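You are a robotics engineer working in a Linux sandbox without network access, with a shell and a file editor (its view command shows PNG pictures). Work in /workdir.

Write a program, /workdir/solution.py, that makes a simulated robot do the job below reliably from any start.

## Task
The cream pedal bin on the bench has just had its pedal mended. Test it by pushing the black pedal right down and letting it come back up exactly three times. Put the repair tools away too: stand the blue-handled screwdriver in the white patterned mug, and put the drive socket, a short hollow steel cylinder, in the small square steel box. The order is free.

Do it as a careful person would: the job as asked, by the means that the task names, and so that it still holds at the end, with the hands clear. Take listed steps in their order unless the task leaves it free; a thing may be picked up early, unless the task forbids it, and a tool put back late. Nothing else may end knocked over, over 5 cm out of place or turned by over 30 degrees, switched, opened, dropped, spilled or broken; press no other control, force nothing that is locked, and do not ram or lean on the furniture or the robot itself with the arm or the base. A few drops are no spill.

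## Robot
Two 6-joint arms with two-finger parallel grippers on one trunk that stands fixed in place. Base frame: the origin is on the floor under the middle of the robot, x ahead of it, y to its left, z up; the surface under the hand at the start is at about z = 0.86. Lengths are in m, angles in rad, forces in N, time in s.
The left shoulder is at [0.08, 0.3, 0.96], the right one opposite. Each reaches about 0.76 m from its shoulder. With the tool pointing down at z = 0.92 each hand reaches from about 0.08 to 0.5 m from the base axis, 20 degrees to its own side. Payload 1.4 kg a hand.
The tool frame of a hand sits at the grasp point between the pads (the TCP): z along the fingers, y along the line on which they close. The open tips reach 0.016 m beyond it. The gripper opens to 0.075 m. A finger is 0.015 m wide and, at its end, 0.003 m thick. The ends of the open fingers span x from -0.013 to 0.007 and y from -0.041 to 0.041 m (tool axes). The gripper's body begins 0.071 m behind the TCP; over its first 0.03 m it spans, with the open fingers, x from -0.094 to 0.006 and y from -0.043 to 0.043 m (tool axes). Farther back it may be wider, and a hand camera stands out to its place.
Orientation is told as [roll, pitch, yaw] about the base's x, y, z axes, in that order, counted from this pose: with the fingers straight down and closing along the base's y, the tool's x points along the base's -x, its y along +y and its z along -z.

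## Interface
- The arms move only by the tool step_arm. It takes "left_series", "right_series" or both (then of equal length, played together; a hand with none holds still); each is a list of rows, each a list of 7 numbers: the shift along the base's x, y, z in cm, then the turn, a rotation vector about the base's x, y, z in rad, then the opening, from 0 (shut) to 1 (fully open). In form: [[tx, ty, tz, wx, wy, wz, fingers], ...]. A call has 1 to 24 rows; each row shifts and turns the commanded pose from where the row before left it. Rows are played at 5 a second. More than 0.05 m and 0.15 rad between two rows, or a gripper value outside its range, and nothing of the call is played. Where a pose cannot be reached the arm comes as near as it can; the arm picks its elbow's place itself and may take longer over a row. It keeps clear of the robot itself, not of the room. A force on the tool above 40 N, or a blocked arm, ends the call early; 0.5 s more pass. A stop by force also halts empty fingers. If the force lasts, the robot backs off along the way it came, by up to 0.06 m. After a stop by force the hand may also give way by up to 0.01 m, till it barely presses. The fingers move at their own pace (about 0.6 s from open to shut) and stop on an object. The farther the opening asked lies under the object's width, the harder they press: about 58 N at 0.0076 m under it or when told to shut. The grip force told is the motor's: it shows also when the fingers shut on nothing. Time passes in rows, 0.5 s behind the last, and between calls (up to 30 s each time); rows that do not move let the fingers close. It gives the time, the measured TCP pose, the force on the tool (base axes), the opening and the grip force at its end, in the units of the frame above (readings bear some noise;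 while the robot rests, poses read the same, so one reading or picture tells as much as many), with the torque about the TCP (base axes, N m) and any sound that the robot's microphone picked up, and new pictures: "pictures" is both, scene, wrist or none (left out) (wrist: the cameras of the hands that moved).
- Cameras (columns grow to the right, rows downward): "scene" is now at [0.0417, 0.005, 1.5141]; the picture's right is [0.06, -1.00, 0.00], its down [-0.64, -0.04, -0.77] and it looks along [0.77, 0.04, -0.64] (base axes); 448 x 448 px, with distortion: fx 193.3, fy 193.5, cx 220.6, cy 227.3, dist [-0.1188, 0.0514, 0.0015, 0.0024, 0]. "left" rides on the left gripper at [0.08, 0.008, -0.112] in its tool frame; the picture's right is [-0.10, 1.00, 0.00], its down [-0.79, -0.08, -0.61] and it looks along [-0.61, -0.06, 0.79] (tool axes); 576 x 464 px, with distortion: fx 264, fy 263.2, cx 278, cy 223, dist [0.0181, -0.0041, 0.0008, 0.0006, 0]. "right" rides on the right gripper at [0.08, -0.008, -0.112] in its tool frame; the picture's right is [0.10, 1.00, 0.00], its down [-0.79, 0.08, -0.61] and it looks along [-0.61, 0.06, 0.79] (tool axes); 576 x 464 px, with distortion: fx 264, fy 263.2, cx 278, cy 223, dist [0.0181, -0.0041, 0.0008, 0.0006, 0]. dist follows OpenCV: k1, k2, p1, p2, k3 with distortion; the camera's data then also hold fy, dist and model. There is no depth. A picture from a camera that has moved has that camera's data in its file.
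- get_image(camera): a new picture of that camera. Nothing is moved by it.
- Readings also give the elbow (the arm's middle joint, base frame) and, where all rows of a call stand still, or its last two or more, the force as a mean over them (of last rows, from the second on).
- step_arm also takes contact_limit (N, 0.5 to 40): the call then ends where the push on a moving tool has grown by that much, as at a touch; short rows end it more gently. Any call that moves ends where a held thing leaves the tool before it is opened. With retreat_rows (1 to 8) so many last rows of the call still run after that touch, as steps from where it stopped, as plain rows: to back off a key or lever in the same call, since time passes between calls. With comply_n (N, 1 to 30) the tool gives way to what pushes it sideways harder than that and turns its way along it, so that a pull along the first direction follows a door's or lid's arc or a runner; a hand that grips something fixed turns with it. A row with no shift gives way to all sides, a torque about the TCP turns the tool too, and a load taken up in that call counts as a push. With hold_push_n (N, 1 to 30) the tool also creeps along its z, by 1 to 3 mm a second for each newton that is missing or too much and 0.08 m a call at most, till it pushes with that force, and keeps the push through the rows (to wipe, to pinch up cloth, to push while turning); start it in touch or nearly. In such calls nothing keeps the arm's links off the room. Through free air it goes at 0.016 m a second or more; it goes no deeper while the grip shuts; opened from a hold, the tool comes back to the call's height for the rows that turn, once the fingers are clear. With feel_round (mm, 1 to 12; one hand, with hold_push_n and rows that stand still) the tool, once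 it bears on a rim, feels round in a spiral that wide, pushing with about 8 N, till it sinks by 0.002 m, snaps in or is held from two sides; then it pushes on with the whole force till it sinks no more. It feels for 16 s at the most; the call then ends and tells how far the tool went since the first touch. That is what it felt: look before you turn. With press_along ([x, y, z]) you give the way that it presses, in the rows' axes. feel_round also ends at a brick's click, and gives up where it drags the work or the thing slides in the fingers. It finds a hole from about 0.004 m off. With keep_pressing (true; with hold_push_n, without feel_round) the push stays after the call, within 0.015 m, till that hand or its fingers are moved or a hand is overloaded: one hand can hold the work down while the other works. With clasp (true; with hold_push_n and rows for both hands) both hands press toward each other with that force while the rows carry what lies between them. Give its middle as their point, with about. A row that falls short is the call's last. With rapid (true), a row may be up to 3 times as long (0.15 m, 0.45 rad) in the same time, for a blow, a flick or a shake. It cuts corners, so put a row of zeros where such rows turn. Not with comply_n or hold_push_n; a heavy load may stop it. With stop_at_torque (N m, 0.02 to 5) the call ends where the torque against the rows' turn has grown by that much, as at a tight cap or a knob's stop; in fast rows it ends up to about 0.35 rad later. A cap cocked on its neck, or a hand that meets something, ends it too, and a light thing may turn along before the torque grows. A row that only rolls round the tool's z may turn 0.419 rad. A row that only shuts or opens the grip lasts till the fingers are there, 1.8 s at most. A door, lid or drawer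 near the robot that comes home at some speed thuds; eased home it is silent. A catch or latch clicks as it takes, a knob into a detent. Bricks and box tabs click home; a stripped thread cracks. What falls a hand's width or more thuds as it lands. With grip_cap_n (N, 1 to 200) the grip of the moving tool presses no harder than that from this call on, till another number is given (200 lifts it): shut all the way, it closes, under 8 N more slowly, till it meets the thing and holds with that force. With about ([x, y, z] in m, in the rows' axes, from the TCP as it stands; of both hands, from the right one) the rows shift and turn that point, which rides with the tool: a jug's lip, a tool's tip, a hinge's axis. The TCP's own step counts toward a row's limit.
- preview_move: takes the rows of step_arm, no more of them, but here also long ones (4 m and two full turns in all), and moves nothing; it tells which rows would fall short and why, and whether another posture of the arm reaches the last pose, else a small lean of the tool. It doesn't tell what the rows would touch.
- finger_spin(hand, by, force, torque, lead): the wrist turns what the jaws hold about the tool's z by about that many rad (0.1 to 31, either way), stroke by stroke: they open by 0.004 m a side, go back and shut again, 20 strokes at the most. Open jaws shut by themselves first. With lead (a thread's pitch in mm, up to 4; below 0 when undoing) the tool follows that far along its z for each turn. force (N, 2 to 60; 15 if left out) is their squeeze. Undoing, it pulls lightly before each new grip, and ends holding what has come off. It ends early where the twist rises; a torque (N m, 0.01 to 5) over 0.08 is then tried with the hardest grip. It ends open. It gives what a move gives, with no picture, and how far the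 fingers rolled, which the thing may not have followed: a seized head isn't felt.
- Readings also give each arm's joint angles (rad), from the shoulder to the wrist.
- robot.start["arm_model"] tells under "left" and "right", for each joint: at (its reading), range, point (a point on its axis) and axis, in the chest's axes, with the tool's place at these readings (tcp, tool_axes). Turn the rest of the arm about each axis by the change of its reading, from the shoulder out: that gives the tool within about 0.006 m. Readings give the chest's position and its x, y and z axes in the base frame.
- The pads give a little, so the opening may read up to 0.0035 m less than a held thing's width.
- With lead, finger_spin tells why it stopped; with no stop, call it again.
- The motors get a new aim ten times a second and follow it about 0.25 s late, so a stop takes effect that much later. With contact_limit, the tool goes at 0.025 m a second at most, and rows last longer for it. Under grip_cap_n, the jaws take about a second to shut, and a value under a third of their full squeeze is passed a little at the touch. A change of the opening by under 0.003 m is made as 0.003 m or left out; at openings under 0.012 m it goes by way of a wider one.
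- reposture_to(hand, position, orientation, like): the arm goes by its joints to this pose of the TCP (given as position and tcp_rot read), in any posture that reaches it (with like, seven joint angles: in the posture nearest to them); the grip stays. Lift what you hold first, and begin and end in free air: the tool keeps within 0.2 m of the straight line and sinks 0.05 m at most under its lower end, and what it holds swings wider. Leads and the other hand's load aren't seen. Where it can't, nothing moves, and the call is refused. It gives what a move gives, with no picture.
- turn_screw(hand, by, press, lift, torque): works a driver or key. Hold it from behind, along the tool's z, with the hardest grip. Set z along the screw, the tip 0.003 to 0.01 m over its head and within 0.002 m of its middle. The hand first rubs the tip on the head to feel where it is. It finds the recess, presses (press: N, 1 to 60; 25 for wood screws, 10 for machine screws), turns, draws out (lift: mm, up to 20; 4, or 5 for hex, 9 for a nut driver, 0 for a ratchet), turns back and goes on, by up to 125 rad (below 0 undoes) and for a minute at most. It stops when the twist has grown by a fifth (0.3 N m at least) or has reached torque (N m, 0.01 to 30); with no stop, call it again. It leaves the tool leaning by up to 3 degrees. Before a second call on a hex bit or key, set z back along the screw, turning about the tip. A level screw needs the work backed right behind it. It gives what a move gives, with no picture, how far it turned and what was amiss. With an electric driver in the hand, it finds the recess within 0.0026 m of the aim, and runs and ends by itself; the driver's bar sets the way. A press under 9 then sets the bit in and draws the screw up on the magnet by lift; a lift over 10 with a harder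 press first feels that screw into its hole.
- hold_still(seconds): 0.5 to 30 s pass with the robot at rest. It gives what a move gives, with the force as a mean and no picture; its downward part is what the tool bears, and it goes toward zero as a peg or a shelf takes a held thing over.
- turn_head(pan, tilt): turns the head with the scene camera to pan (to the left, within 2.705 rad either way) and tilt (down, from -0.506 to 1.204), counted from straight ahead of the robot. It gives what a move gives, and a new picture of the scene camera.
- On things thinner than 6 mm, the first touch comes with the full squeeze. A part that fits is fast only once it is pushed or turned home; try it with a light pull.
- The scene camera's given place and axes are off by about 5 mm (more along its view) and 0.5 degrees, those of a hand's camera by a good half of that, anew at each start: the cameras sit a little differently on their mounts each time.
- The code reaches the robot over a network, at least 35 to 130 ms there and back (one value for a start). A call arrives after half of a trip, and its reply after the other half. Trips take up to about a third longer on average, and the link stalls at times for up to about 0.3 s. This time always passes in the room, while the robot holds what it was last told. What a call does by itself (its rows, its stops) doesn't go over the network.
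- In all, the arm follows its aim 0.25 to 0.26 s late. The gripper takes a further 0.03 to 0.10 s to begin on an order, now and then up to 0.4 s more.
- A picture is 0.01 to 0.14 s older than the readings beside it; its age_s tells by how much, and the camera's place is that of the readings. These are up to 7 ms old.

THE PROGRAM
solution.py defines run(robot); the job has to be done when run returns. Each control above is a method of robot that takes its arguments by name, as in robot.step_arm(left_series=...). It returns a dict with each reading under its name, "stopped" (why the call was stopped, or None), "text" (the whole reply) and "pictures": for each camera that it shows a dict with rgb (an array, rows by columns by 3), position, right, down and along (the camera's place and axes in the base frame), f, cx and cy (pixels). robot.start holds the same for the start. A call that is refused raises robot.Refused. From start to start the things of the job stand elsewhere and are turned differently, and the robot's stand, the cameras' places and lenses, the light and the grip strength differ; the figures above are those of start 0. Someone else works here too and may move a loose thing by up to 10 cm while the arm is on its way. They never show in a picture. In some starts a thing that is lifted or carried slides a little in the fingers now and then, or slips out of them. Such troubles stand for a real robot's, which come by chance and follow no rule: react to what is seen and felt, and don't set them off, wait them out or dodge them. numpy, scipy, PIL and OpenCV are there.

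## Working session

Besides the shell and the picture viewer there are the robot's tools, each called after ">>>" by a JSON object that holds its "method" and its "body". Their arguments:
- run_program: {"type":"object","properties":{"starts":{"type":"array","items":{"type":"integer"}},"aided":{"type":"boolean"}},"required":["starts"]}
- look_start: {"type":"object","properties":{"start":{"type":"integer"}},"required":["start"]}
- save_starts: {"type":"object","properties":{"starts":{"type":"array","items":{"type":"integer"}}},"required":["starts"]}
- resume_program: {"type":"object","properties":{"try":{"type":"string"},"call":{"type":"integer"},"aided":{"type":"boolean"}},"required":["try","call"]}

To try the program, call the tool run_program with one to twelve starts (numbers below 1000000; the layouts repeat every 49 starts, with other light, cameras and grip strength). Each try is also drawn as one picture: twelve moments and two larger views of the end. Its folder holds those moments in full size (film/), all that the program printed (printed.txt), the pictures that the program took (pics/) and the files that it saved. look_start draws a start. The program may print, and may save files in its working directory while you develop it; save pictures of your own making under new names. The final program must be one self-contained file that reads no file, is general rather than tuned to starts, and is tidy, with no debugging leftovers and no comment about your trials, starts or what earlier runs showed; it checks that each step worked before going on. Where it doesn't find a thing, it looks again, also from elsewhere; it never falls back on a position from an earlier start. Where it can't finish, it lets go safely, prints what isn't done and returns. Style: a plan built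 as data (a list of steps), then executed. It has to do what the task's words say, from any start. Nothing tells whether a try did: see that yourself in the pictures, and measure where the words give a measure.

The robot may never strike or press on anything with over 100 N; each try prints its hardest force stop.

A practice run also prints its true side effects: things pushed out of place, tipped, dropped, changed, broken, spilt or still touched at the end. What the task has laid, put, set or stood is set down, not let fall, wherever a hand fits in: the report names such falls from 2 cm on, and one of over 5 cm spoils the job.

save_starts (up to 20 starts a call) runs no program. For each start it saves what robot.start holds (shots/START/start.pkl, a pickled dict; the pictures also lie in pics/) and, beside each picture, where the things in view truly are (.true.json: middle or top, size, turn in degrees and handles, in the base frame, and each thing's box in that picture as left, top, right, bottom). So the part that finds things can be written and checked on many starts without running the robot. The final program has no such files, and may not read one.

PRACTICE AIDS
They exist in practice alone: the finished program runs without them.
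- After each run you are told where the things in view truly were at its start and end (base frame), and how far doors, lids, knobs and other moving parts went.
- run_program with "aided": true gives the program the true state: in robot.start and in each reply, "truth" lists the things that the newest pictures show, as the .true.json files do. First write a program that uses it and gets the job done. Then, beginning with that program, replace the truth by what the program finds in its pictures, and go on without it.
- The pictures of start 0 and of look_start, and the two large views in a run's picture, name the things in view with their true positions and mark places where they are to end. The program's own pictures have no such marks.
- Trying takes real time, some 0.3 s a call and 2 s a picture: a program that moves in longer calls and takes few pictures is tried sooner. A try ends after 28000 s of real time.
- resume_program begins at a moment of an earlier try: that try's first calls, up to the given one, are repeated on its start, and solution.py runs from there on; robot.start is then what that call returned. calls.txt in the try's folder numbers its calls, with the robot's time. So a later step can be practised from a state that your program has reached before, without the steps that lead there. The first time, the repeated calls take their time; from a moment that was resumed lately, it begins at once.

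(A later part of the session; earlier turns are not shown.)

```bash
cd /workdir; ls; wc -l src/*.py; cat src/job.py
```

```text
__pycache__
bench0.pkl
build.py
cam.py
dev.py
dump.py
dump2.py
es.py
extra
extra_slip.py
extra_topple.py
gmask.pkl
gt.py
keep
kin.py
map0.pkl
mkmap.py
mkmap2.py
pics
pn.py
rec.py
reg.py
runs
sheet.py
shots
sm.py
solution.py
src
start0
sub.py
tl.py
tr.py
viz
vz.py
  344 src/core.py
  439 src/job.py
  210 src/plan.py
  311 src/vision.py
 1304 total
from vision import *  # dev

# ---------------------------------------------------------------- the job

THINGS = ["pedal", "mug", "screwdriver", "box", "socket"]
HEAD_TILT = 0.85
NEAR = 0.04

# A tool in a hand: how it lies in the tool frame, and how the hand was turned when it took it.
Hold = namedtuple("Hold", "name thing orientation")


def levelled(axis):
    return Z if abs(axis[2]) > 0.7 else level(heading(axis))


def thing_of(name, fit):
    """The thing that a fit shows. The mug goes by its rim."""
    offset = MUG_HEIGHT * (fit.orientation[:, 2] - Z) if name == "mug" else 0.0
    return Thing(fit.position + offset, levelled(fit.orientation @ fit.shape.axis))


def sticks_out(view, mouth):
    """Whether the screwdriver's handle shows over the mouth of the mug."""
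    note("blue", view.share("blue", view.window(mouth + 0.025 * Z, 0.05)))  # dev
    return view.share("blue", view.window(mouth + 0.025 * Z, 0.05)) > 0.02


class Job:
    def __init__(self, robot):
        self.body = Body(robot)
        self.arms = self.body.arms
        self.pan = self.body.state["head pan, tilt"][0]
        self.parks = {arm: np.array([-abs(arm.azimuth(arm.aim[0])) - 1.05, 0.05, 1.65, 1.1, np.pi / 2, 0])
                      for arm in self.arms}
        self.things, self.lost, self.edge = {}, set(THINGS), None
        self.refuted = {name: [] for name in THINGS}  # places where a close look has not shown the thing
        self.holds, self.stowed, self.presses = {}, set(), 0
        self.upset = False  # whether a thing may have fallen over

    def place(self, name, thing):
        """Remember a thing, at the height at which it must really rest."""
        self.things[name] = Thing(np.r_[thing.position[:2], TABLE + REST[name]], levelled(thing.axis))
        self.lost.discard(name)

    def taken(self):
        return self.stowed | {hold.name for hold in self.holds.values()}

    def posts(self):
        """The obstacles to travel round. They count higher than they are, since a stretched arm sags."""
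        return [post._replace(top=post.top + 0.015) for post in posts_of(self.things, self.taken())]

    # ---- looking

    def picture(self, camera):
        return self.body.call("get_image", camera=camera)["pictures"][camera]

    def head_view(self, swerve=0.0):
        if norm(np.subtract(self.body.state["head pan, tilt"], [self.pan + swerve, HEAD_TILT])) > 0.03:
            self.body.call("turn_head", pan=self.pan + swerve, tilt=HEAD_TILT)
        hidden = [part for arm in self.arms for part in arm_outline(arm)]
        return View(self.picture("scene"), 0.55 * level(self.pan) + TABLE * Z, 0.35, hidden)

    def hand_view(self, arm, point):
        return View(self.picture(arm.name), point, 0.1, hand_outline(arm) + load_outline(arm))

    def locate(self, view, name):
        """Place a thing anew from a head picture, near its last place if it is there. A hidden one keeps its place."""
        areas = [(0.55 * level(self.pan) + (TABLE + REST[name]) * Z, 0.6)]
        if name not in self.lost:
            position, axis = self.things[name]
            if view.sample(view.seen, position + SHAPES[name][0].edges[:, 0] @ turn(Z, heading(axis)).T).mean() < 0.9:
                return
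            areas.insert(0, (position, 0.13))
        self.lost.add(name)
        for around, reach in areas:
            for fit in view.fits(SHAPES[name][:1], FROM_HEAD, around, reach):
                if all(norm(fit.position - wrong) > 0.025 for wrong in self.refuted[name]):
                    note("glance", name, fit)  # dev
                    self.place(name, thing_of(name, fit))
                    return
        note("glance", name, None)  # dev

    def glance(self, swerve=0.0):
        view = self.head_view(swerve)
        self.locate(view, "pedal")
        if "pedal" in self.things:
            self.edge = self.edge or front_edge(view, self.things["pedal"])
            view.hide(off_limits(self.things["pedal"], self.edge))
            for name in THINGS[1:]:
                if name not in self.taken():
                    self.locate(view, name)

    def lookouts(self, name):
        """Poses from which the hands' cameras see the bench, high over all that may stand there but the bin."""
        pedal = self.things["pedal"]
        posts = self.posts() + [Post(*pedal.position[:2], 0.7, TABLE + MUG_HEIGHT)]
        points = pedal.position + 0.07 * pedal.axis + np.outer(np.linspace(-0.3, 0.3, 5), np.cross(Z, pedal.axis))
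        points[:, 2] = TABLE + REST[name]
        for point in sorted(points, key=lambda point: norm(point - self.things.get(name, pedal).position)):
            lookout = best_of(choose_view(arm, point, posts, 0.25, 1.0) for arm in self.holds or self.arms)
            if np.isfinite(lookout.cost):
                yield lookout, point, posts

    def find(self, name):
        """Place a thing anew: with the head, turned to either side if need be, or else with the hands."""
        for swerve in (0.0, 0.45, -0.45):
            self.glance(swerve)
            if name not in self.lost:
                return
        for (_, arm, position, orientation), point, posts in self.lookouts(name) if "pedal" in self.things else ():
            self.park(keep=arm)
            arm.travel(position, orientation, posts)
            view = self.hand_view(arm, point)
            view.hide(off_limits(self.things["pedal"], self.edge) if name != "pedal" else [])
            for fit in view.fits(SHAPES[name], FROM_HAND, point, 0.28)[:1]:
                note("spot", name, fit)  # dev
                self.place(name, thing_of(name, fit))
                self.refuted[name].clear()
                return
            self.glance()
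            if name not in self.lost:
                return
        raise Trouble(f"the {name} is not to be found")

    def survey(self):
        self.glance()
        for name in THINGS:
            if name in self.lost:
                self.find(name)

    def spot(self, view, name, before=None, style=FROM_HAND):
        """Find a thing in a hand's picture: where it was just seen, or else around its known place."""
        fits = [fit for fit in [view.refine(before, FOLLOWING)] if fit.score > 0.3 * before.score] if before else []
        if not fits or fits[0].score < 0.6 * before.score:
            hint = thing_of(name, before) if before else self.things[name]
            fits = view.fits(SHAPES[name][:3 if self.upset else 1], style, hint.position, 0.13, hint) or fits
        note("spot", name, fits[0] if fits else None)  # dev
        if not fits:
            self.lost.add(name)
            self.refuted[name].append(self.things[name].position)
            raise Trouble(f"the hand's camera does not see the {name}")
        self.place(name, thing_of(name, fits[0]))
        return fits[0]

    # ---- moving

    def raise_hands(self):
        """Lift both hands from where they start, and swing them out of the head's view."""
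        for arm in self.arms:
            arm.get_in_step()
        self.body.play({arm: arm.straight(arm.aim[0] + 0.08 * Z, step=0.045) for arm in self.arms})
        self.body.play({arm: arm.swing([self.parks[arm]]) for arm in self.arms})

    def parked(self, arm):
        return norm(arm.aim[0] - arm.forward(self.parks[arm])[0]) < 0.03

    def park(self, keep=None):
        for arm in self.arms:
            if arm is not keep and not self.parked(arm):
                arm.travel(*arm.forward(self.parks[arm])[:2], self.posts())

    def close_in(self, name, choice):
        """Come near a pose that was planned for a thing, looking at the thing from two distances.
        Gives the thing as the hand sees it and the pose that goes with that; None if the plan no longer fits."""
        _, arm, position, orientation = choice
        planned, fit = self.things[name], None
        self.park(keep=arm)
        for distance in (HOVER, NEAR):
            camera = position + orientation @ HAND_CAMERA - planned.position
            while unit(camera + distance * way_out(orientation))[2] < 0.33 and distance < HOVER:
                distance += 0.01
            if fit:
                arm.glide(position + distance * way_out(orientation), orientation)
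            else:
                arm.travel(position + distance * way_out(orientation), orientation, self.posts())
            fit = self.spot(self.hand_view(arm, planned.position), name, fit)
            seen = thing_of(name, fit)
            spin = heading(turn(Z, -heading(planned.axis)) @ seen.axis)
            spin = {"screwdriver": spin, "socket": np.arctan(np.tan(spin))}.get(name, 0.0)
            position = seen.position + turn(Z, spin) @ (choice.position - planned.position)
            orientation = turn(Z, spin) @ choice.orientation
            moved = norm((seen.position - planned.position)[:2]) > 0.03 or abs(spin) > 0.25
            if moved or standing(seen) != standing(planned) or arm.inverse(position, orientation)[1] < 0:
                arm.move(arm.aim[0] + (HOVER - distance) * way_out(orientation))
                return None
        return seen, position, orientation

    def approach(self, name, choose):
        """Plan a pose at a thing and come near it; plan anew whenever the thing turns out to be elsewhere."""
        self.find(name)
        for _ in range(4):
            choice = choose()
            if not np.isfinite(choice.cost):
                raise Trouble(f"no hand can work at the {name}")
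            note("choice", name, choice)  # dev
            found = self.close_in(name, choice)
            if found:
                return choice.arm, *found
        raise Trouble(f"the {name} is not seen at any one place")

    # ---- the tools

    def pick_up(self, name, detour):
        """Grasp a tool and lift it. Gives the arm, and whether the tool can go straight home from that grasp."""
        plans = []

        def choose():
            plans.append(choose_grasp(self.arms, name, self.things, detour))
            plans[-1][0].arm.grip = WORK_OPENING / FULL_OPENING
            return plans[-1][0]

        arm, seen, position, orientation = self.approach(name, choose)
        arm.glide(position + 0.014 * Z, orientation, step=0.012)
        arm.settle(position, across=Z)
        if arm.lower(position, -Z, 0.02, 0.02):
            # What lies higher than it looked also lies nearer to the camera.
            higher = arm.lowest_tip + REST[name] - seen.position[2]
            shift = higher * (Z + orientation @ unit(HAND_CAMERA) * [1, 1, 0])
            seen = seen._replace(position=seen.position + shift)
            note("higher", name, higher)  # dev
            if name == "socket":
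                arm.move(arm.aim[0] + 0.008 * Z)
                arm.settle(position + shift, across=Z)
        hold = in_hand(seen, *arm.pose)
        note("grasp", name, position, arm.pose[0], arm.aim[0], hold)  # dev
        arm.set_grip(0.0)
        if arm.opening >= 0.034:  # a finger has caught on the edge of the bench
            arm.move(arm.aim[0] + 0.025 * Z, step=0.005)
        if not EMPTY < arm.opening < 0.034:
            arm.set_grip(WORK_OPENING)
            raise Trouble(f"the fingers did not get the {name}")
        self.picture(arm.name)  # dev
        hold = Thing(hold.position * [1, 0, 1], unit(hold.axis * [1, 0, 1]))
        self.holds[arm], arm.load = Hold(name, hold, orientation), spheres_of(name, hold)
        arm.move(arm.aim[0] + 0.05 * Z, step=0.015)
        return arm, plans[-1][1]

    def let_go(self, arm, opening):
        name, hold, _ = self.holds.pop(arm)
        position, orientation = arm.pose
        self.place(name, Thing(position + orientation @ hold.position, orientation @ hold.axis))
        arm.load = NO_LOAD
        arm.set_grip(opening)

    def empty_hands(self):
        """Set what is held on a free part of the bench."""
        for arm, (name, hold, orientation) in list(self.holds.items()):
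            goal = choose_relay(self.arms, arm, name, hold, orientation, self.things, self.edge)
            note("choice", "relay", goal)  # dev
            if not np.isfinite(goal.cost):
                raise Trouble(f"there is no place to set the {name} down")
            arm.travel(goal.position + 0.04 * Z, goal.orientation, self.posts())
            if not arm.lower(goal.position, -Z, 0.035, 0.035):
                raise Trouble(f"the {name} does not meet the bench")
            self.let_go(arm, WORK_OPENING)
            arm.move(arm.aim[0] + HOVER * way_out(goal.orientation), step=0.02)

    def put_in_box(self, arm):
        _, hold, upright = self.holds[arm]
        _, _, position, orientation = self.approach("box", lambda: into_box(arm, hold, upright, self.things))
        short = position - orientation[:, 2] * [0.014, 0.014, 0]  # the wrist gives outward on the way down
        arm.glide(short + 0.032 * Z, orientation)
        arm.settle(short, across=Z)
        if not arm.lower(position, -Z, 0.016, 0.025):
            raise Trouble("the socket does not meet the floor of the box")
        self.let_go(arm, 0.037)
        arm.move(arm.aim[0] + 0.035 * Z, step=0.012)
        arm.glide(position + HOVER * way_out(orientation), orientation)
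        view = self.hand_view(arm, position)
        fits = view.fits(BOXED_SOCKET, FOLLOWING, self.spot(view, "box").position + (BOX_FLOOR + 0.015) * Z, 0.028)
        note("boxed", "socket", fits[0] if fits else None)  # dev
        if not fits:
            raise Trouble("the socket is not seen in the box")

    def way_into_mug(self, arm):
        goal = into_mug(arm, self.holds[arm].thing, None, self.things)
        if not np.isfinite(goal.cost):
            raise Trouble("the screwdriver cannot be stood in the mug from this grasp")
        return goal

    def sight_mug(self, arm):
        """Look at the mug past the screwdriver until two looks agree. Gives its height, and the last view."""
        self.find("mug")
        self.park(keep=arm)
        before = None
        for steepness in (0.85, 0.6, 0.85, 0.6, 1.0):
            mug, goal = self.things["mug"], self.way_into_mug(arm)
            lookout = choose_view(arm, mug.position + 0.07 * Z, self.posts(), 0.2, steepness,
                                  goal._replace(position=goal.position + 0.12 * Z))
            if np.isfinite(lookout.cost):
                arm.travel(lookout.position, lookout.orientation, self.posts())
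                view = self.hand_view(arm, mug.position)
                seen = thing_of("mug", self.spot(view, "mug", style=AT_A_STRETCH))
                if before is not None and norm(seen.position - before) < 0.018:
                    self.place("mug", Thing((seen.position + before) / 2, Z))
                    return (seen.position + before)[2] / 2, view
                before = seen.position
        raise Trouble("the mug is not seen at any one place")

    def stand_in_mug(self, arm):
        height, view = self.sight_mug(arm)
        goal, hold = self.way_into_mug(arm), self.holds[arm].thing
        note("choice", "mug", goal)  # dev
        position, down = goal.position + (height - TABLE) * Z, goal.orientation @ hold.axis
        mouth = self.things["mug"].position + MUG_HEIGHT * Z
        arm.travel(position - 0.15 * down, goal.orientation, self.posts() + [Post(*mouth[:2], 0.06, height + 0.115)])
        arm.glide(position - 0.12 * down, goal.orientation)
        arm.settle(position, across=down)
        self.picture("scene")  # dev
        if not arm.lower(position, down, 0.022, 0.03):
            raise Trouble("the screwdriver does not meet the floor of the mug")
        collar = hold.position + np.linspace(0.045, 0.055, 5)[:, None] * hold.axis + block(0, [-0.004, 0, 0.004], 0)[:, None]
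        bare = View(self.picture(arm.name), mouth, 0, [], view.wood).share("blue", arm.pose[0] + collar @ arm.pose[1].T)
        note("bare", bare)  # dev
        if bare > 0.5:
            raise Trouble("the screwdriver has gone down in front of the mug")
        self.let_go(arm, 0.06)
        arm.move(arm.aim[0] - 0.07 * goal.orientation[:, 2] + 0.02 * Z, step=0.015)
        if not sticks_out(View(self.picture(arm.name), mouth, 0, [], view.wood), mouth):
            self.park()
            if not sticks_out(self.head_view(heading(mouth) - self.pan), mouth):
                raise Trouble("the screwdriver is not seen in the mug")

    def put_away(self, name):
        """Bring a tool home. It is set down and taken anew if it cannot get there as it is held."""
        if HOME_OF[name] in self.lost:
            self.find(HOME_OF[name])
        for detour in (4, 9, 20):
            arm, direct = self.pick_up(name, detour)
            if direct and np.isfinite(INTO[name](arm, *self.holds[arm][1:], self.things).cost):
                {"socket": self.put_in_box, "screwdriver": self.stand_in_mug}[name](arm)
                self.stowed.add(name)
                return
            self.empty_hands()
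        raise Trouble(f"no hand can bring the {name} to the {HOME_OF[name]}")

    # ---- the pedal

    def lid_open(self):
        """Whether the head sees the bin's dark mouth in place of its lid."""
        view, pedal = self.head_view(), self.things["pedal"]
        mouth = pedal.position - BIN_SETBACK * pedal.axis + circle(0.05, 12, 0.29)
        light = np.median(view.sample(view.tones, mouth)[..., 0])
        note("lid", light)  # dev
        return light < -0.2

    def push_down(self, arm):
        """From a touch on the pedal, push until it clicks at the bottom; if need be harder, without letting go."""
        position, orientation = arm.pose
        self.body.sounds = ""
        try:
            for effort in (1.0, 1.1, 1.18):
                sunk = (position - arm.pose[0] + (orientation - arm.pose[1]) @ FINGERTIP)[2]
                arm.bear_down(max(PEDAL_TRAVEL + 0.005 - sunk, 0.008), effort)
                note("push", arm.pose[0] - position + (arm.pose[1] - orientation) @ FINGERTIP, arm.inverse(*arm.aim)[0] - arm.inverse(*arm.pose)[0], self.body.sounds)  # dev
                self.lid_open()  # dev
                if "click" in self.body.sounds:
                    return
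            raise Trouble("the pedal does not go right down")
        finally:
            self.presses += "click" in self.body.sounds

    def press_pedal(self, number):
        def choose():
            choice = choose_press(self.arms, self.things)
            choice.arm.grip = 0.0
            return choice

        while self.presses < number:
            arm, _, position, orientation = self.approach("pedal", choose)
            arm.glide(position + 0.012 * Z, orientation, step=0.012)
            arm.settle(position, across=Z)
            if not arm.lower(position - 0.004 * Z, -Z, 0.025, 0.025):
                raise Trouble("the fingers do not meet the pedal")
            touch = arm.pose
            self.picture(arm.name)  # dev
            self.push_down(arm)
            arm.play(arm.swing([arm.inverse(touch[0] + 0.004 * Z, touch[1])[0]], 0.015))
            arm.glide(position + NEAR * way_out(orientation), orientation)
            note("released", self.body.sounds)  # dev
        if self.lid_open():
            raise Trouble("the pedal has not come back up: the lid is still open")

    # ---- running the plan

    def recover(self):
        """After a trouble: note what has left the fingers, back away from the bench and clear the view."""
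        self.upset = True
        self.body.call("hold_still", seconds=1.5)
        for arm in self.arms:
            position, orientation = arm.aim
            away = 0.07 * way_out(orientation)
            if arm in self.holds and arm.opening < EMPTY:
                self.let_go(arm, 0.0)
            elif arm in self.holds:
                lowest = min(position + arm.load[:, :3] @ orientation.T, key=lambda point: point[2])
                in_mug = "mug" in self.things and norm((lowest - self.things["mug"].position)[:2]) < 0.08
                away = max(TABLE + (MUG_HEIGHT + 0.025 if in_mug else 0.06) - lowest[2], 0) * Z
            while norm(away) > 0.02 and arm.inverse(position + away, orientation)[1] < 0:
                away *= 0.8
            if not self.parked(arm):
                arm.move(position + away, step=0.02)
            arm.get_in_step()
        self.park(keep=next(iter(self.holds), None))

    def attempt(self, step):
        for _ in range(step.tries):
            try:
                self.empty_hands()
                step.action(self, *step.arguments)
                return True
            except Trouble as trouble:
                print(f"{step.words}: {trouble}")
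            try:
                self.recover()
            except Trouble as trouble:
                print(f"backing away: {trouble}")
        return False


Step = namedtuple("Step", "words action arguments tries")

PLAN = [
    Step("clear the view", Job.raise_hands, (), 1),
    Step("find the things", Job.survey, (), 1),
    Step("put the socket in the box", Job.put_away, ("socket",), 5),
    Step("first press of the pedal", Job.press_pedal, (1,), 3),
    Step("second press of the pedal", Job.press_pedal, (2,), 3),
    Step("third press of the pedal", Job.press_pedal, (3,), 3),
    Step("stand the screwdriver in the mug", Job.put_away, ("screwdriver",), 5),
    Step("take the hands away", Job.park, (), 3),
]


def run(robot):
    job = Job(robot)
    undone = [step.words for step in PLAN if not job.attempt(step)]
    print("Not done: " + "; ".join(undone) if undone else "All done.")
```

```bash
cd /workdir; cat src/vision.py
```

```text
from plan import *  # dev

# ---------------------------------------------------------------- seeing

# edges: pairs of end points; normals: of the two faces at each edge; cues: (colour, weight, points that have it);
# axis: the thing's own; yaws and pitch: how finely to search; good: the least score of a find;
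# twins: shifts and turns that look much alike.
Shape = namedtuple("Shape", "edges normals cues axis yaws pitch good twins", defaults=[()])
Fit = namedtuple("Fit", "score position orientation shape")

# How far height and lean may be off, the heights to search at, the places to try at each, the finest blur in pixels.
Style = namedtuple("Style", "height lean levels seeds blur")
FROM_HEAD = Style(0.001, 0.003, [0.0], 6, 0.6)
FROM_HAND = Style(0.007, 0.04, [-0.012, 0.0, 0.012], 2, 1.0)
AT_A_STRETCH = Style(0.02, 0.04, [-0.005, 0.025], 2, 1.0)
FOLLOWING = Style(0.005, 0.025, [0.0], 3, 1.0)


def circle(radius, count, height=0.0):
    return radius * level(np.arange(count) * 2 * np.pi / count) + height * Z


def block(xs, ys, zs):
    return np.stack(grid(xs, ys, zs), -1)


def plate(half_x, half_y, corner):
    """A rectangle with rounded corners."""
    arcs = corner * level((np.arange(4)[:, None] + np.linspace(0, 1, 4)) * np.pi / 2)
    return (arcs + (np.sign(circle(1, 8)[1::2]) * [half_x - corner, half_y - corner, 0])[:, None]).reshape(-1, 3)


def solid(section, profile, piece, offset=(0, 0, 0)):
    """Short edges of a body whose section is scaled along a profile of (height, scale), with their faces' normals."""
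    rings = np.array([scale * section + height * Z for height, scale in profile]) + offset
    onward = np.roll(rings, -1, 1)
    faces = unit(np.cross((onward - rings)[1:] + (onward - rings)[:-1], np.diff(rings, axis=0)))
    ends = [(rings[1:-1], onward[1:-1]), (rings[:-1], rings[1:])]
    sides = [(faces[:-1], faces[1:]), (faces, np.roll(faces, 1, 1))]
    ends, sides = (np.vstack([np.stack(pair, 2).reshape(-1, 2, 3) for pair in pairs]) for pairs in (ends, sides))
    cuts = [np.linspace(a, b, int(norm(b - a) / piece + 0.8) + 1) for a, b in ends]
    edges = np.vstack([np.stack([cut[:-1], cut[1:]], 1) for cut in cuts])
    return edges, np.repeat(sides, [len(cut) - 1 for cut in cuts], 0)


def marking(ring, normals):
    """The edges of a closed line drawn on a surface. Their short normals make them count as creases."""
    return np.stack([ring, np.roll(ring, -1, 0)], 1), 0.5 * np.stack([normals + 0 * ring] * 2, 1)


def joined(*solids, orientation=np.eye(3)):
    return [np.vstack(parts) @ orientation.T for parts in zip(*solids)]


ROUND, LYING, UPTURNED = circle(1.0, 28), turn(Y, np.pi / 2), turn(Y, np.pi)
SOCKET_PROFILE = [(-0.015, 0.0129), (-0.015, 0.013), (0.015, 0.0135), (0.015, 0.0134)]
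HANDLE_PROFILE = [(-0.038, 0.0059), (-0.038, 0.006), (-0.027, 0.0137), (0.022, 0.0137), (0.043, 0.0088),
                  (0.057, 0.0116), (0.062, 0.003), (0.1, 0.003)]
BOX_PROFILE = [(0, 0.0508), (0, 0.0509), (0.025, 0.0509), (0.025, 0.0508)]
MUG_PROFILE = [(0.001, 0.0339), (0.001, 0.034), (0.03, 0.036), (0.103, 0.043), (0.103, 0.0429)]
PEDAL_PROFILE = [(-0.01, 0.96), (-0.01, 0.97), (-0.007, 1.01), (-0.003, 1.01), (0, 0.95), (0, 0.9)]
BIN_PROFILE = [(-0.021, 0.1189), (-0.021, 0.119), (0.1, 0.119)]
SOCKET = [solid(ROUND, SOCKET_PROFILE, 0.002), marking(circle(0.0132, 28, -0.0075), ROUND),
          marking(circle(0.0084, 56, 0.015), Z), marking(circle(0.009, 56, -0.015), -Z)]
ROUND_SOCKET = [("bench", 0.7, circle(0.022, 10, 0.008)), ("bench", 0.3, circle(0.036, 10, -0.005))]

# For each thing, the ways in which it can rest, the usual one first; and the height of its origin over the bench.
SHAPES = {
    "socket": [Shape(*joined(*SOCKET), [("black", 1.0, circle(0.004, 5, 0.015)), *ROUND_SOCKET], Z, 1, 0.004, 0.33),
               Shape(*joined(*SOCKET, orientation=UPTURNED), [("dull", 1.0, circle(0.005, 5, 0.015)), *ROUND_SOCKET],
                     Z, 1, 0.004, 0.44),
               Shape(*joined(*SOCKET, orientation=LYING),
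                     [("dull", 1.0, block([-0.011, 0, 0.011], [-0.008, 0, 0.008], 0)),
                      ("bench", 1.0, circle(0.031, 14))], X, 12, 0.005, 0.3, [(0.0, np.pi)])],
    "screwdriver": [Shape(*joined(solid(ROUND, HANDLE_PROFILE, 0.005), orientation=LYING),
                          [("blue", 1.0, block(np.linspace(-0.028, 0.052, 7), [-0.004, 0.004], 0)),
                           ("bench", 0.5, block(np.linspace(-0.03, 0.07, 4), [-0.028, 0.028], 0)),
                           ("blue", 1.0, block([-0.021, -0.015], np.linspace(-0.024, 0.024, 13), 0)),
                           ("blue", -1.0, block([0.039, 0.045], np.linspace(-0.024, 0.024, 13), 0))],
                          X, 24, 0.008, 0.22, [(0.024, np.pi)])],
    "box": [Shape(*solid(circle(1.0, 8)[1::2], BOX_PROFILE, 0.006),
                  [("steel", 1.0, block([-0.024, 0, 0.024], [-0.024, 0, 0.024], [0.008, 0.02])),
                   ("bench", 0.7, circle(0.07, 14, 0.012))], X, 1, 0.008, 0.18, [(0.0, np.pi / 4)])],
    "mug": [Shape(*solid(ROUND, MUG_PROFILE, 0.009),
                  [("pale", 1.0, np.vstack([circle(0.028, 9, MUG_HEIGHT), circle(0.012, 3, MUG_HEIGHT)])),
                   ("patterned", 0.8, circle(0.004, 4, 0.025)), ("wood", 0.25, circle(0.075, 14))],
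                  Z, 1, 0.008, 0.16)],
    "pedal": [Shape(*joined(solid(plate(0.0245, 0.0475, 0.012), PEDAL_PROFILE, 0.005),
                            solid(circle(1.0, 48), BIN_PROFILE, 0.02, -BIN_SETBACK * X)),
                    [("dark", 1.0, block([-0.012, 0.012], np.linspace(-0.036, 0.036, 4), -0.003)),
                     ("pale", 1.0, block(-0.06, [-0.06, 0, 0.06], [0.0, 0.03, 0.08, 0.15])),
                     ("bench", 0.5, block([0.03, 0.07], [-0.08, 0.08], -0.044))], X, 24, 0.012, 0.2)],
}
BOXED_SOCKET = [shape._replace(cues=shape.cues[:1], good=0.25) for shape in SHAPES["socket"]]
REST = {"socket": 0.015, "screwdriver": 0.0125, "box": 0.0, "mug": 0.0, "pedal": 0.044}


def ramp(values, low, high):
    """-1 at low and beyond, 1 at high and beyond."""
    return np.clip(2 * (values - low) / (high - low) - 1, -1, 1)


def placed(points, positions, orientations):
    return positions[:, None] + points.reshape(-1, 3) @ orientations.swapaxes(1, 2)


class View:
    """A picture without lens distortion. Its colours count from those of the bench's wood,
    as they are given, or else as they show within reach of a point."""

    def __init__(self, picture, around, reach, hidden, wood=None):
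        height, width = picture["rgb"].shape[:2]
        lens = np.array([[picture["f"], 0, picture["cx"]], [0, picture["fy"], picture["cy"]], [0, 0, 1]])
        straight = lens + np.outer([30, 30, 0], Z)
        sources = cv2.initUndistortRectifyMap(lens, np.array(picture["dist"], float), None, straight,
                                              (width + 60, height + 60), cv2.CV_32FC1)
        self.origin = np.array(picture["position"])
        self.projection = (straight @ np.array([picture[axis] for axis in ("right", "down", "along")])).T
        self.seen = cv2.remap(np.ones((height, width), np.float32), *sources, cv2.INTER_NEAREST)
        self.colours, self.grains = {}, {}
        self.hide(hidden)
        image = cv2.remap(picture["rgb"].astype(np.float32), *sources, cv2.INTER_LINEAR, None, cv2.BORDER_REPLICATE)
        red, green, blue = np.log(image + 6).transpose(2, 0, 1)
        self.tones = np.dstack([(red + 2 * green + blue) / 4, blue - red, green - (red + blue) / 2])
        self.tones[..., 1:] = cv2.GaussianBlur(self.tones[..., 1:], (0, 0), 0.8)
        self.wood = self.wood_tones(around * [1, 1, 0] + TABLE * Z, reach) if wood is None else wood
        self.tones -= self.wood
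        self.colours = self.judge_colours(picture["f"] * 0.034 / norm(around - self.origin))

    def project(self, points):
        scaled = (points - self.origin) @ self.projection
        return (scaled[..., :2] / np.maximum(scaled[..., 2:], 0.01)).clip(-9999, 9999).astype(np.float32)

    def sample(self, image, points):
        return cv2.remap(image, self.project(points.reshape(-1, *points.shape[-2:])), None, cv2.INTER_LINEAR)

    def hide(self, bodies):
        """Disregard what lies within the outline of each set of points."""
        for corners, image in product(bodies, [self.seen, *self.colours.values(), *self.grains.values()]):
            cv2.fillConvexPoly(image, cv2.convexHull(self.project(corners).astype(np.int32)), 0)

    def wood_tones(self, around, reach):
        spots = around + np.array([circle(share * reach, 30) for share in np.linspace(0.3, 1.0, 10)])
        tones = self.sample(self.tones, spots)[self.sample(self.seen, spots) > 0.9]
        if len(tones) < 10:
            raise Trouble("the bench is out of sight")
        tones = tones[tones[:, 0] >= np.percentile(tones[:, 0], 90) - 0.8]
        return np.median(tones[tones[:, 1] <= np.percentile(tones[:, 1], 60)], 0)

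    def judge_colours(self, patch):
        """For each colour a map from -1 (not it) to 1 (it); 0 where nothing is seen. A pattern has black and
        white within a patch of so many pixels."""
        light, cool, leafy = self.tones.transpose(2, 0, 1)
        plain = ramp(np.abs(leafy + 0.03), 0.22, 0.12)
        near = np.ones((2 * round(patch) + 1,) * 2, np.uint8)
        darkest, lightest = cv2.erode(light * self.seen, near), cv2.dilate(light, near)
        matt = cv2.morphologyEx(light - cool, cv2.MORPH_OPEN, np.ones((2 * round(patch / 6) + 1,) * 2, np.uint8))
        tests = {"patterned": [ramp(darkest, -0.35, -0.9), ramp(lightest, -0.7, -0.3)],
                 "black": [ramp(light, -0.2, -1.3)],
                 "dull": [ramp(matt, 0.0, -0.4), ramp(cool, 0.75, 0.55), plain],
                 "dark": [ramp(light - cool, -0.25, -0.6), ramp(light, 0.1, -0.15), ramp(cool, -0.05, 0.1)],
                 "blue": [ramp(cool, 0.25, 0.75), plain],
                 "steel": [ramp(cool, 0.08, 0.24), ramp(cool, 0.75, 0.55), ramp(light, 0.15, -0.1), plain],
                 "pale": [ramp(cool, 0.04, 0.17), ramp(light, -0.5, -0.15), plain],
                 "wood": [ramp(np.abs(cool), 0.22, 0.1), ramp(light, -1.2, -0.7), plain],
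                 "bench": [ramp(light - 2 * cool, -0.9, -0.45), plain]}
        return {colour: np.min(maps, 0) * self.seen for colour, maps in tests.items()}

    def grain(self, blur):
        """Where the picture has edges, and how they run (as cosine and sine of twice their angle)."""
        if blur not in self.grains:
            down, right = np.gradient(blur * cv2.GaussianBlur(self.tones[..., :2], (0, 0), blur), axis=(0, 1))
            parts = np.stack([down ** 2 - right ** 2, -2 * down * right, down ** 2 + right ** 2], 2).sum(-1)
            parts = cv2.GaussianBlur(parts, (0, 0), 0.6 * blur)
            strength = np.sqrt(parts[..., 2:]) + 1e-4
            self.grains[blur] = parts[..., :2] * self.seen[..., None] / (strength * (strength + 0.06))
        return self.grains[blur]

    def share(self, colour, points):
        """The share of the points that show a colour."""
        return (self.sample(self.colours[colour], points) > 0.1).mean()

    def window(self, point, reach):
        """Points on a square round a point, face on."""
        sight, steps = unit(point - self.origin), np.linspace(-reach, reach, 25)
        across = unit(np.cross(sight, Z))
        return point + steps[:, None, None] * across + steps[:, None] * np.cross(across, sight)

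    def colour_score(self, shape, positions, orientations):
        scores = [self.sample(self.colours[colour], placed(points, positions, orientations)).mean(1)
                  for colour, _, points in shape.cues]
        return np.average(scores, 0, [weight for _, weight, _ in shape.cues])

    def outline(self, shape, position, orientation):
        """The edges that show from here: creases of faces in sight, and the silhouette."""
        sights = (self.origin - position) @ orientation - shape.edges.mean(1)
        facing = (shape.normals * sights[:, None]).sum(-1) > 0
        crease = shape.normals.prod(1).sum(-1) < 0.5
        return shape.edges[np.where(crease, facing.any(1), facing[:, 0] != facing[:, 1])]

    def edge_score(self, edges, positions, orientations, blur):
        ends = self.project(placed(edges, positions, orientations))
        first, second = ends[:, ::2], ends[:, 1::2]
        (right, down), length = (second - first).transpose(2, 0, 1), norm(second - first) + 1e-3
        grain = cv2.remap(self.grain(blur), (first + second) / 2, None, cv2.INTER_LINEAR)
        agreement = (grain[..., 0] * (right ** 2 - down ** 2) + grain[..., 1] * 2 * right * down) / length ** 2
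        return np.average(agreement, 1, length / norm(edges[:, 1] - edges[:, 0]))

    def refine(self, seed, style):
        """Shift and turn a shape until it fits best, by drawing ever closer samples.
        Height is varied along the line of sight, which leaves the shape in place in the picture."""
        shape, sight = seed.shape, unit(seed.position - self.origin)
        shifts = np.array([X, Y, sight / max(abs(sight[2]), 0.4)])
        doubt = np.array([1.0, 1.0, style.height, style.lean, style.lean, 9.0])
        scatter = np.diag(np.square([*[0.7 * shape.pitch] * 2, *doubt[2:5], np.pi / max(shape.yaws, 8)]))
        random, middle = np.random.default_rng(0), np.zeros(6)
        for blur in (3, 3, 3, 2, 2, 2, 1.4, 1.4, 1.4, 1, 1, 1, 1):
            samples = np.vstack([middle, random.multivariate_normal(middle, scatter, 120)])
            positions = seed.position + samples[:, :3] @ shifts
            orientations = turn(samples[:, 3:] * [1, 1, 0]) @ turn(Z, samples[:, 5]) @ seed.orientation
            edges = self.outline(shape, positions[0], orientations[0])
            sharp = self.edge_score(edges, positions, orientations, blur * style.blur)
            coloured = self.colour_score(shape, positions, orientations)
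            best = np.argsort(0.004 * np.square(samples / doubt).sum(1) - sharp - 0.5 * coloured)[:15]
            scatter = 0.3 * scatter + 0.7 * (samples[best] - middle).T @ (samples[best] - middle) / len(best)
            middle = samples[best].mean(0)
        return Fit(sharp[best[0]] * max(coloured[best[0]], 0), positions[best[0]], orientations[best[0]], shape)

    def seeds(self, shape, style, around, reach):
        """The places, well apart and within an arm's length, that suit the shape best at a first glance."""
        steps = np.arange(-reach, reach, shape.pitch)
        spots = block(steps, steps, 0.0)
        spots = around + spots[(norm(spots) < reach) & (norm(np.abs(around + spots) - SHOULDER_PLACE) < 0.82)]
        if not len(spots):
            return
        parts, tries = np.array_split(spots, len(spots) // 20000 + 1), []
        for yaw in turn(Z, np.arange(shape.yaws) * 2 * np.pi / shape.yaws):
            coloured = np.hstack([self.colour_score(shape, part, yaw[None]) for part in parts])
            likely = np.argsort(-coloured)[:2500 // min(shape.yaws, 8)]
            edges = self.outline(shape, spots[likely[0]], yaw)
            scores = coloured[likely] + 2 * self.edge_score(edges, spots[likely], yaw[None], 2 * style.blur)
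            tries.append((scores, spots[likely], np.tile(yaw, (len(likely), 1, 1))))
        scores, spots, yaws = map(np.concatenate, zip(*tries))
        for _ in range(style.seeds):
            best = scores.argmax()
            if scores[best] > 0.3:
                yield Fit(scores[best], spots[best], yaws[best], shape)
            scores[norm(spots - spots[best]) < 0.025] = 0

    def fits(self, shapes, style, around, reach, hint=None):
        """Good fits of the shapes within reach of a point, the best first. A hint is a Thing to try as well.
        Fits count less if they point against it, or lie much higher or lower than the point."""
        def merit(fit):
            against = bool(hint) and hint.axis @ fit.orientation @ fit.shape.axis < -0.7
            return fit.score * np.exp(-0.45 * against - ((fit.position - around)[2] / (0.02 + 5 * style.height)) ** 2)

        seeds = [seed for shape, height in product(shapes, style.levels)
                 for seed in self.seeds(shape, style, around + height * Z, reach)]
        seeds += [Fit(0, position + shift * orientation[:, 0], turn(Z, angle) @ orientation, shape)
                  for _, position, orientation, shape in seeds for shift, angle in shape.twins]
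        seeds += [Fit(0, hint.position, turn(Z, heading(hint.axis)), shape) for shape in shapes if hint]
        fits = [self.refine(seed, style) for seed in seeds]
        return sorted([fit for fit in fits if fit.score >= fit.shape.good], key=merit, reverse=True)


BALL = unit(block([-1, 0, 1], [-1, 0, 1], [-1, 0, 1]))


def capsule(centres, radii):
    return (np.array(centres)[:, None] + np.reshape(radii, (-1, 1, 1)) * BALL).reshape(-1, 3)


def hand_outline(arm):
    """Corners of the fingers, of the gripper's body and of what it holds."""
    position, orientation = arm.pose
    finger = np.vstack([block([-0.013, 0.006], [0, 0.003], 0.016), block([-0.06, 0.008], [0, 0.033], -0.06)])
    finger += arm.opening / 2 * Y
    parts = [finger, finger * [1, -1, 1], block([-0.09, 0.01], [-0.058, 0.058], [-0.068, -0.13])]
    return [position + corners @ orientation.T for corners in parts]


def load_outline(arm):
    position, orientation = arm.pose
    centres = position + arm.load[:, :3] @ orientation.T
    return [capsule(centres[k:k + 2], arm.load[k:k + 2, 3] + 0.003) for k in range(len(centres))]


def arm_outline(arm):
    position, orientation = arm.pose
    _, _, elbow, wrist = arm.forward(arm.inverse(position, orientation)[0])
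    hand = position + BODY_SPHERES[:, :3] @ orientation.T
    parts = [([arm.base, elbow], 0.055), ([elbow, wrist], 0.05), ([wrist, hand[7]], 0.045), (hand[:8], 0.03),
             (hand[8:], 0.02)]
    return [capsule(*part) for part in parts] + hand_outline(arm) + load_outline(arm)


def off_limits(pedal, edge):
    """Corners of where no loose thing can show: the bin, its pedal, and what lies beyond the edge of the bench."""
    parts = [np.vstack([circle(0.122, 16, -0.04), circle(0.135, 16, 0.31)]) - BIN_SETBACK * X,
             plate(0.026, 0.05, 0.01), block([edge + 0.012, edge + 0.35], [-0.7, 0.7], -REST["pedal"])]
    return [pedal.position + corners @ turn(Z, heading(pedal.axis)).T for corners in parts]


def front_edge(view, pedal):
    """How far in front of the pedal the lit top of the bench ends."""
    forths = np.arange(0.08, 0.5, 0.005)
    spots = block(forths, np.linspace(-0.4, 0.4, 40), TABLE) @ turn(Z, heading(pedal.axis)).T
    spots = spots.reshape(len(forths), -1, 3) + pedal.position * [1, 1, 0]
    light, seen = view.sample(view.tones, spots)[..., 0], view.sample(view.seen, spots) > 0.9
    ended = ((light > -0.17) & seen).sum(1) < 0.5 * seen.sum(1)
    return forths[np.argmax(ended)] if ended.any() else forths[-1]
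```

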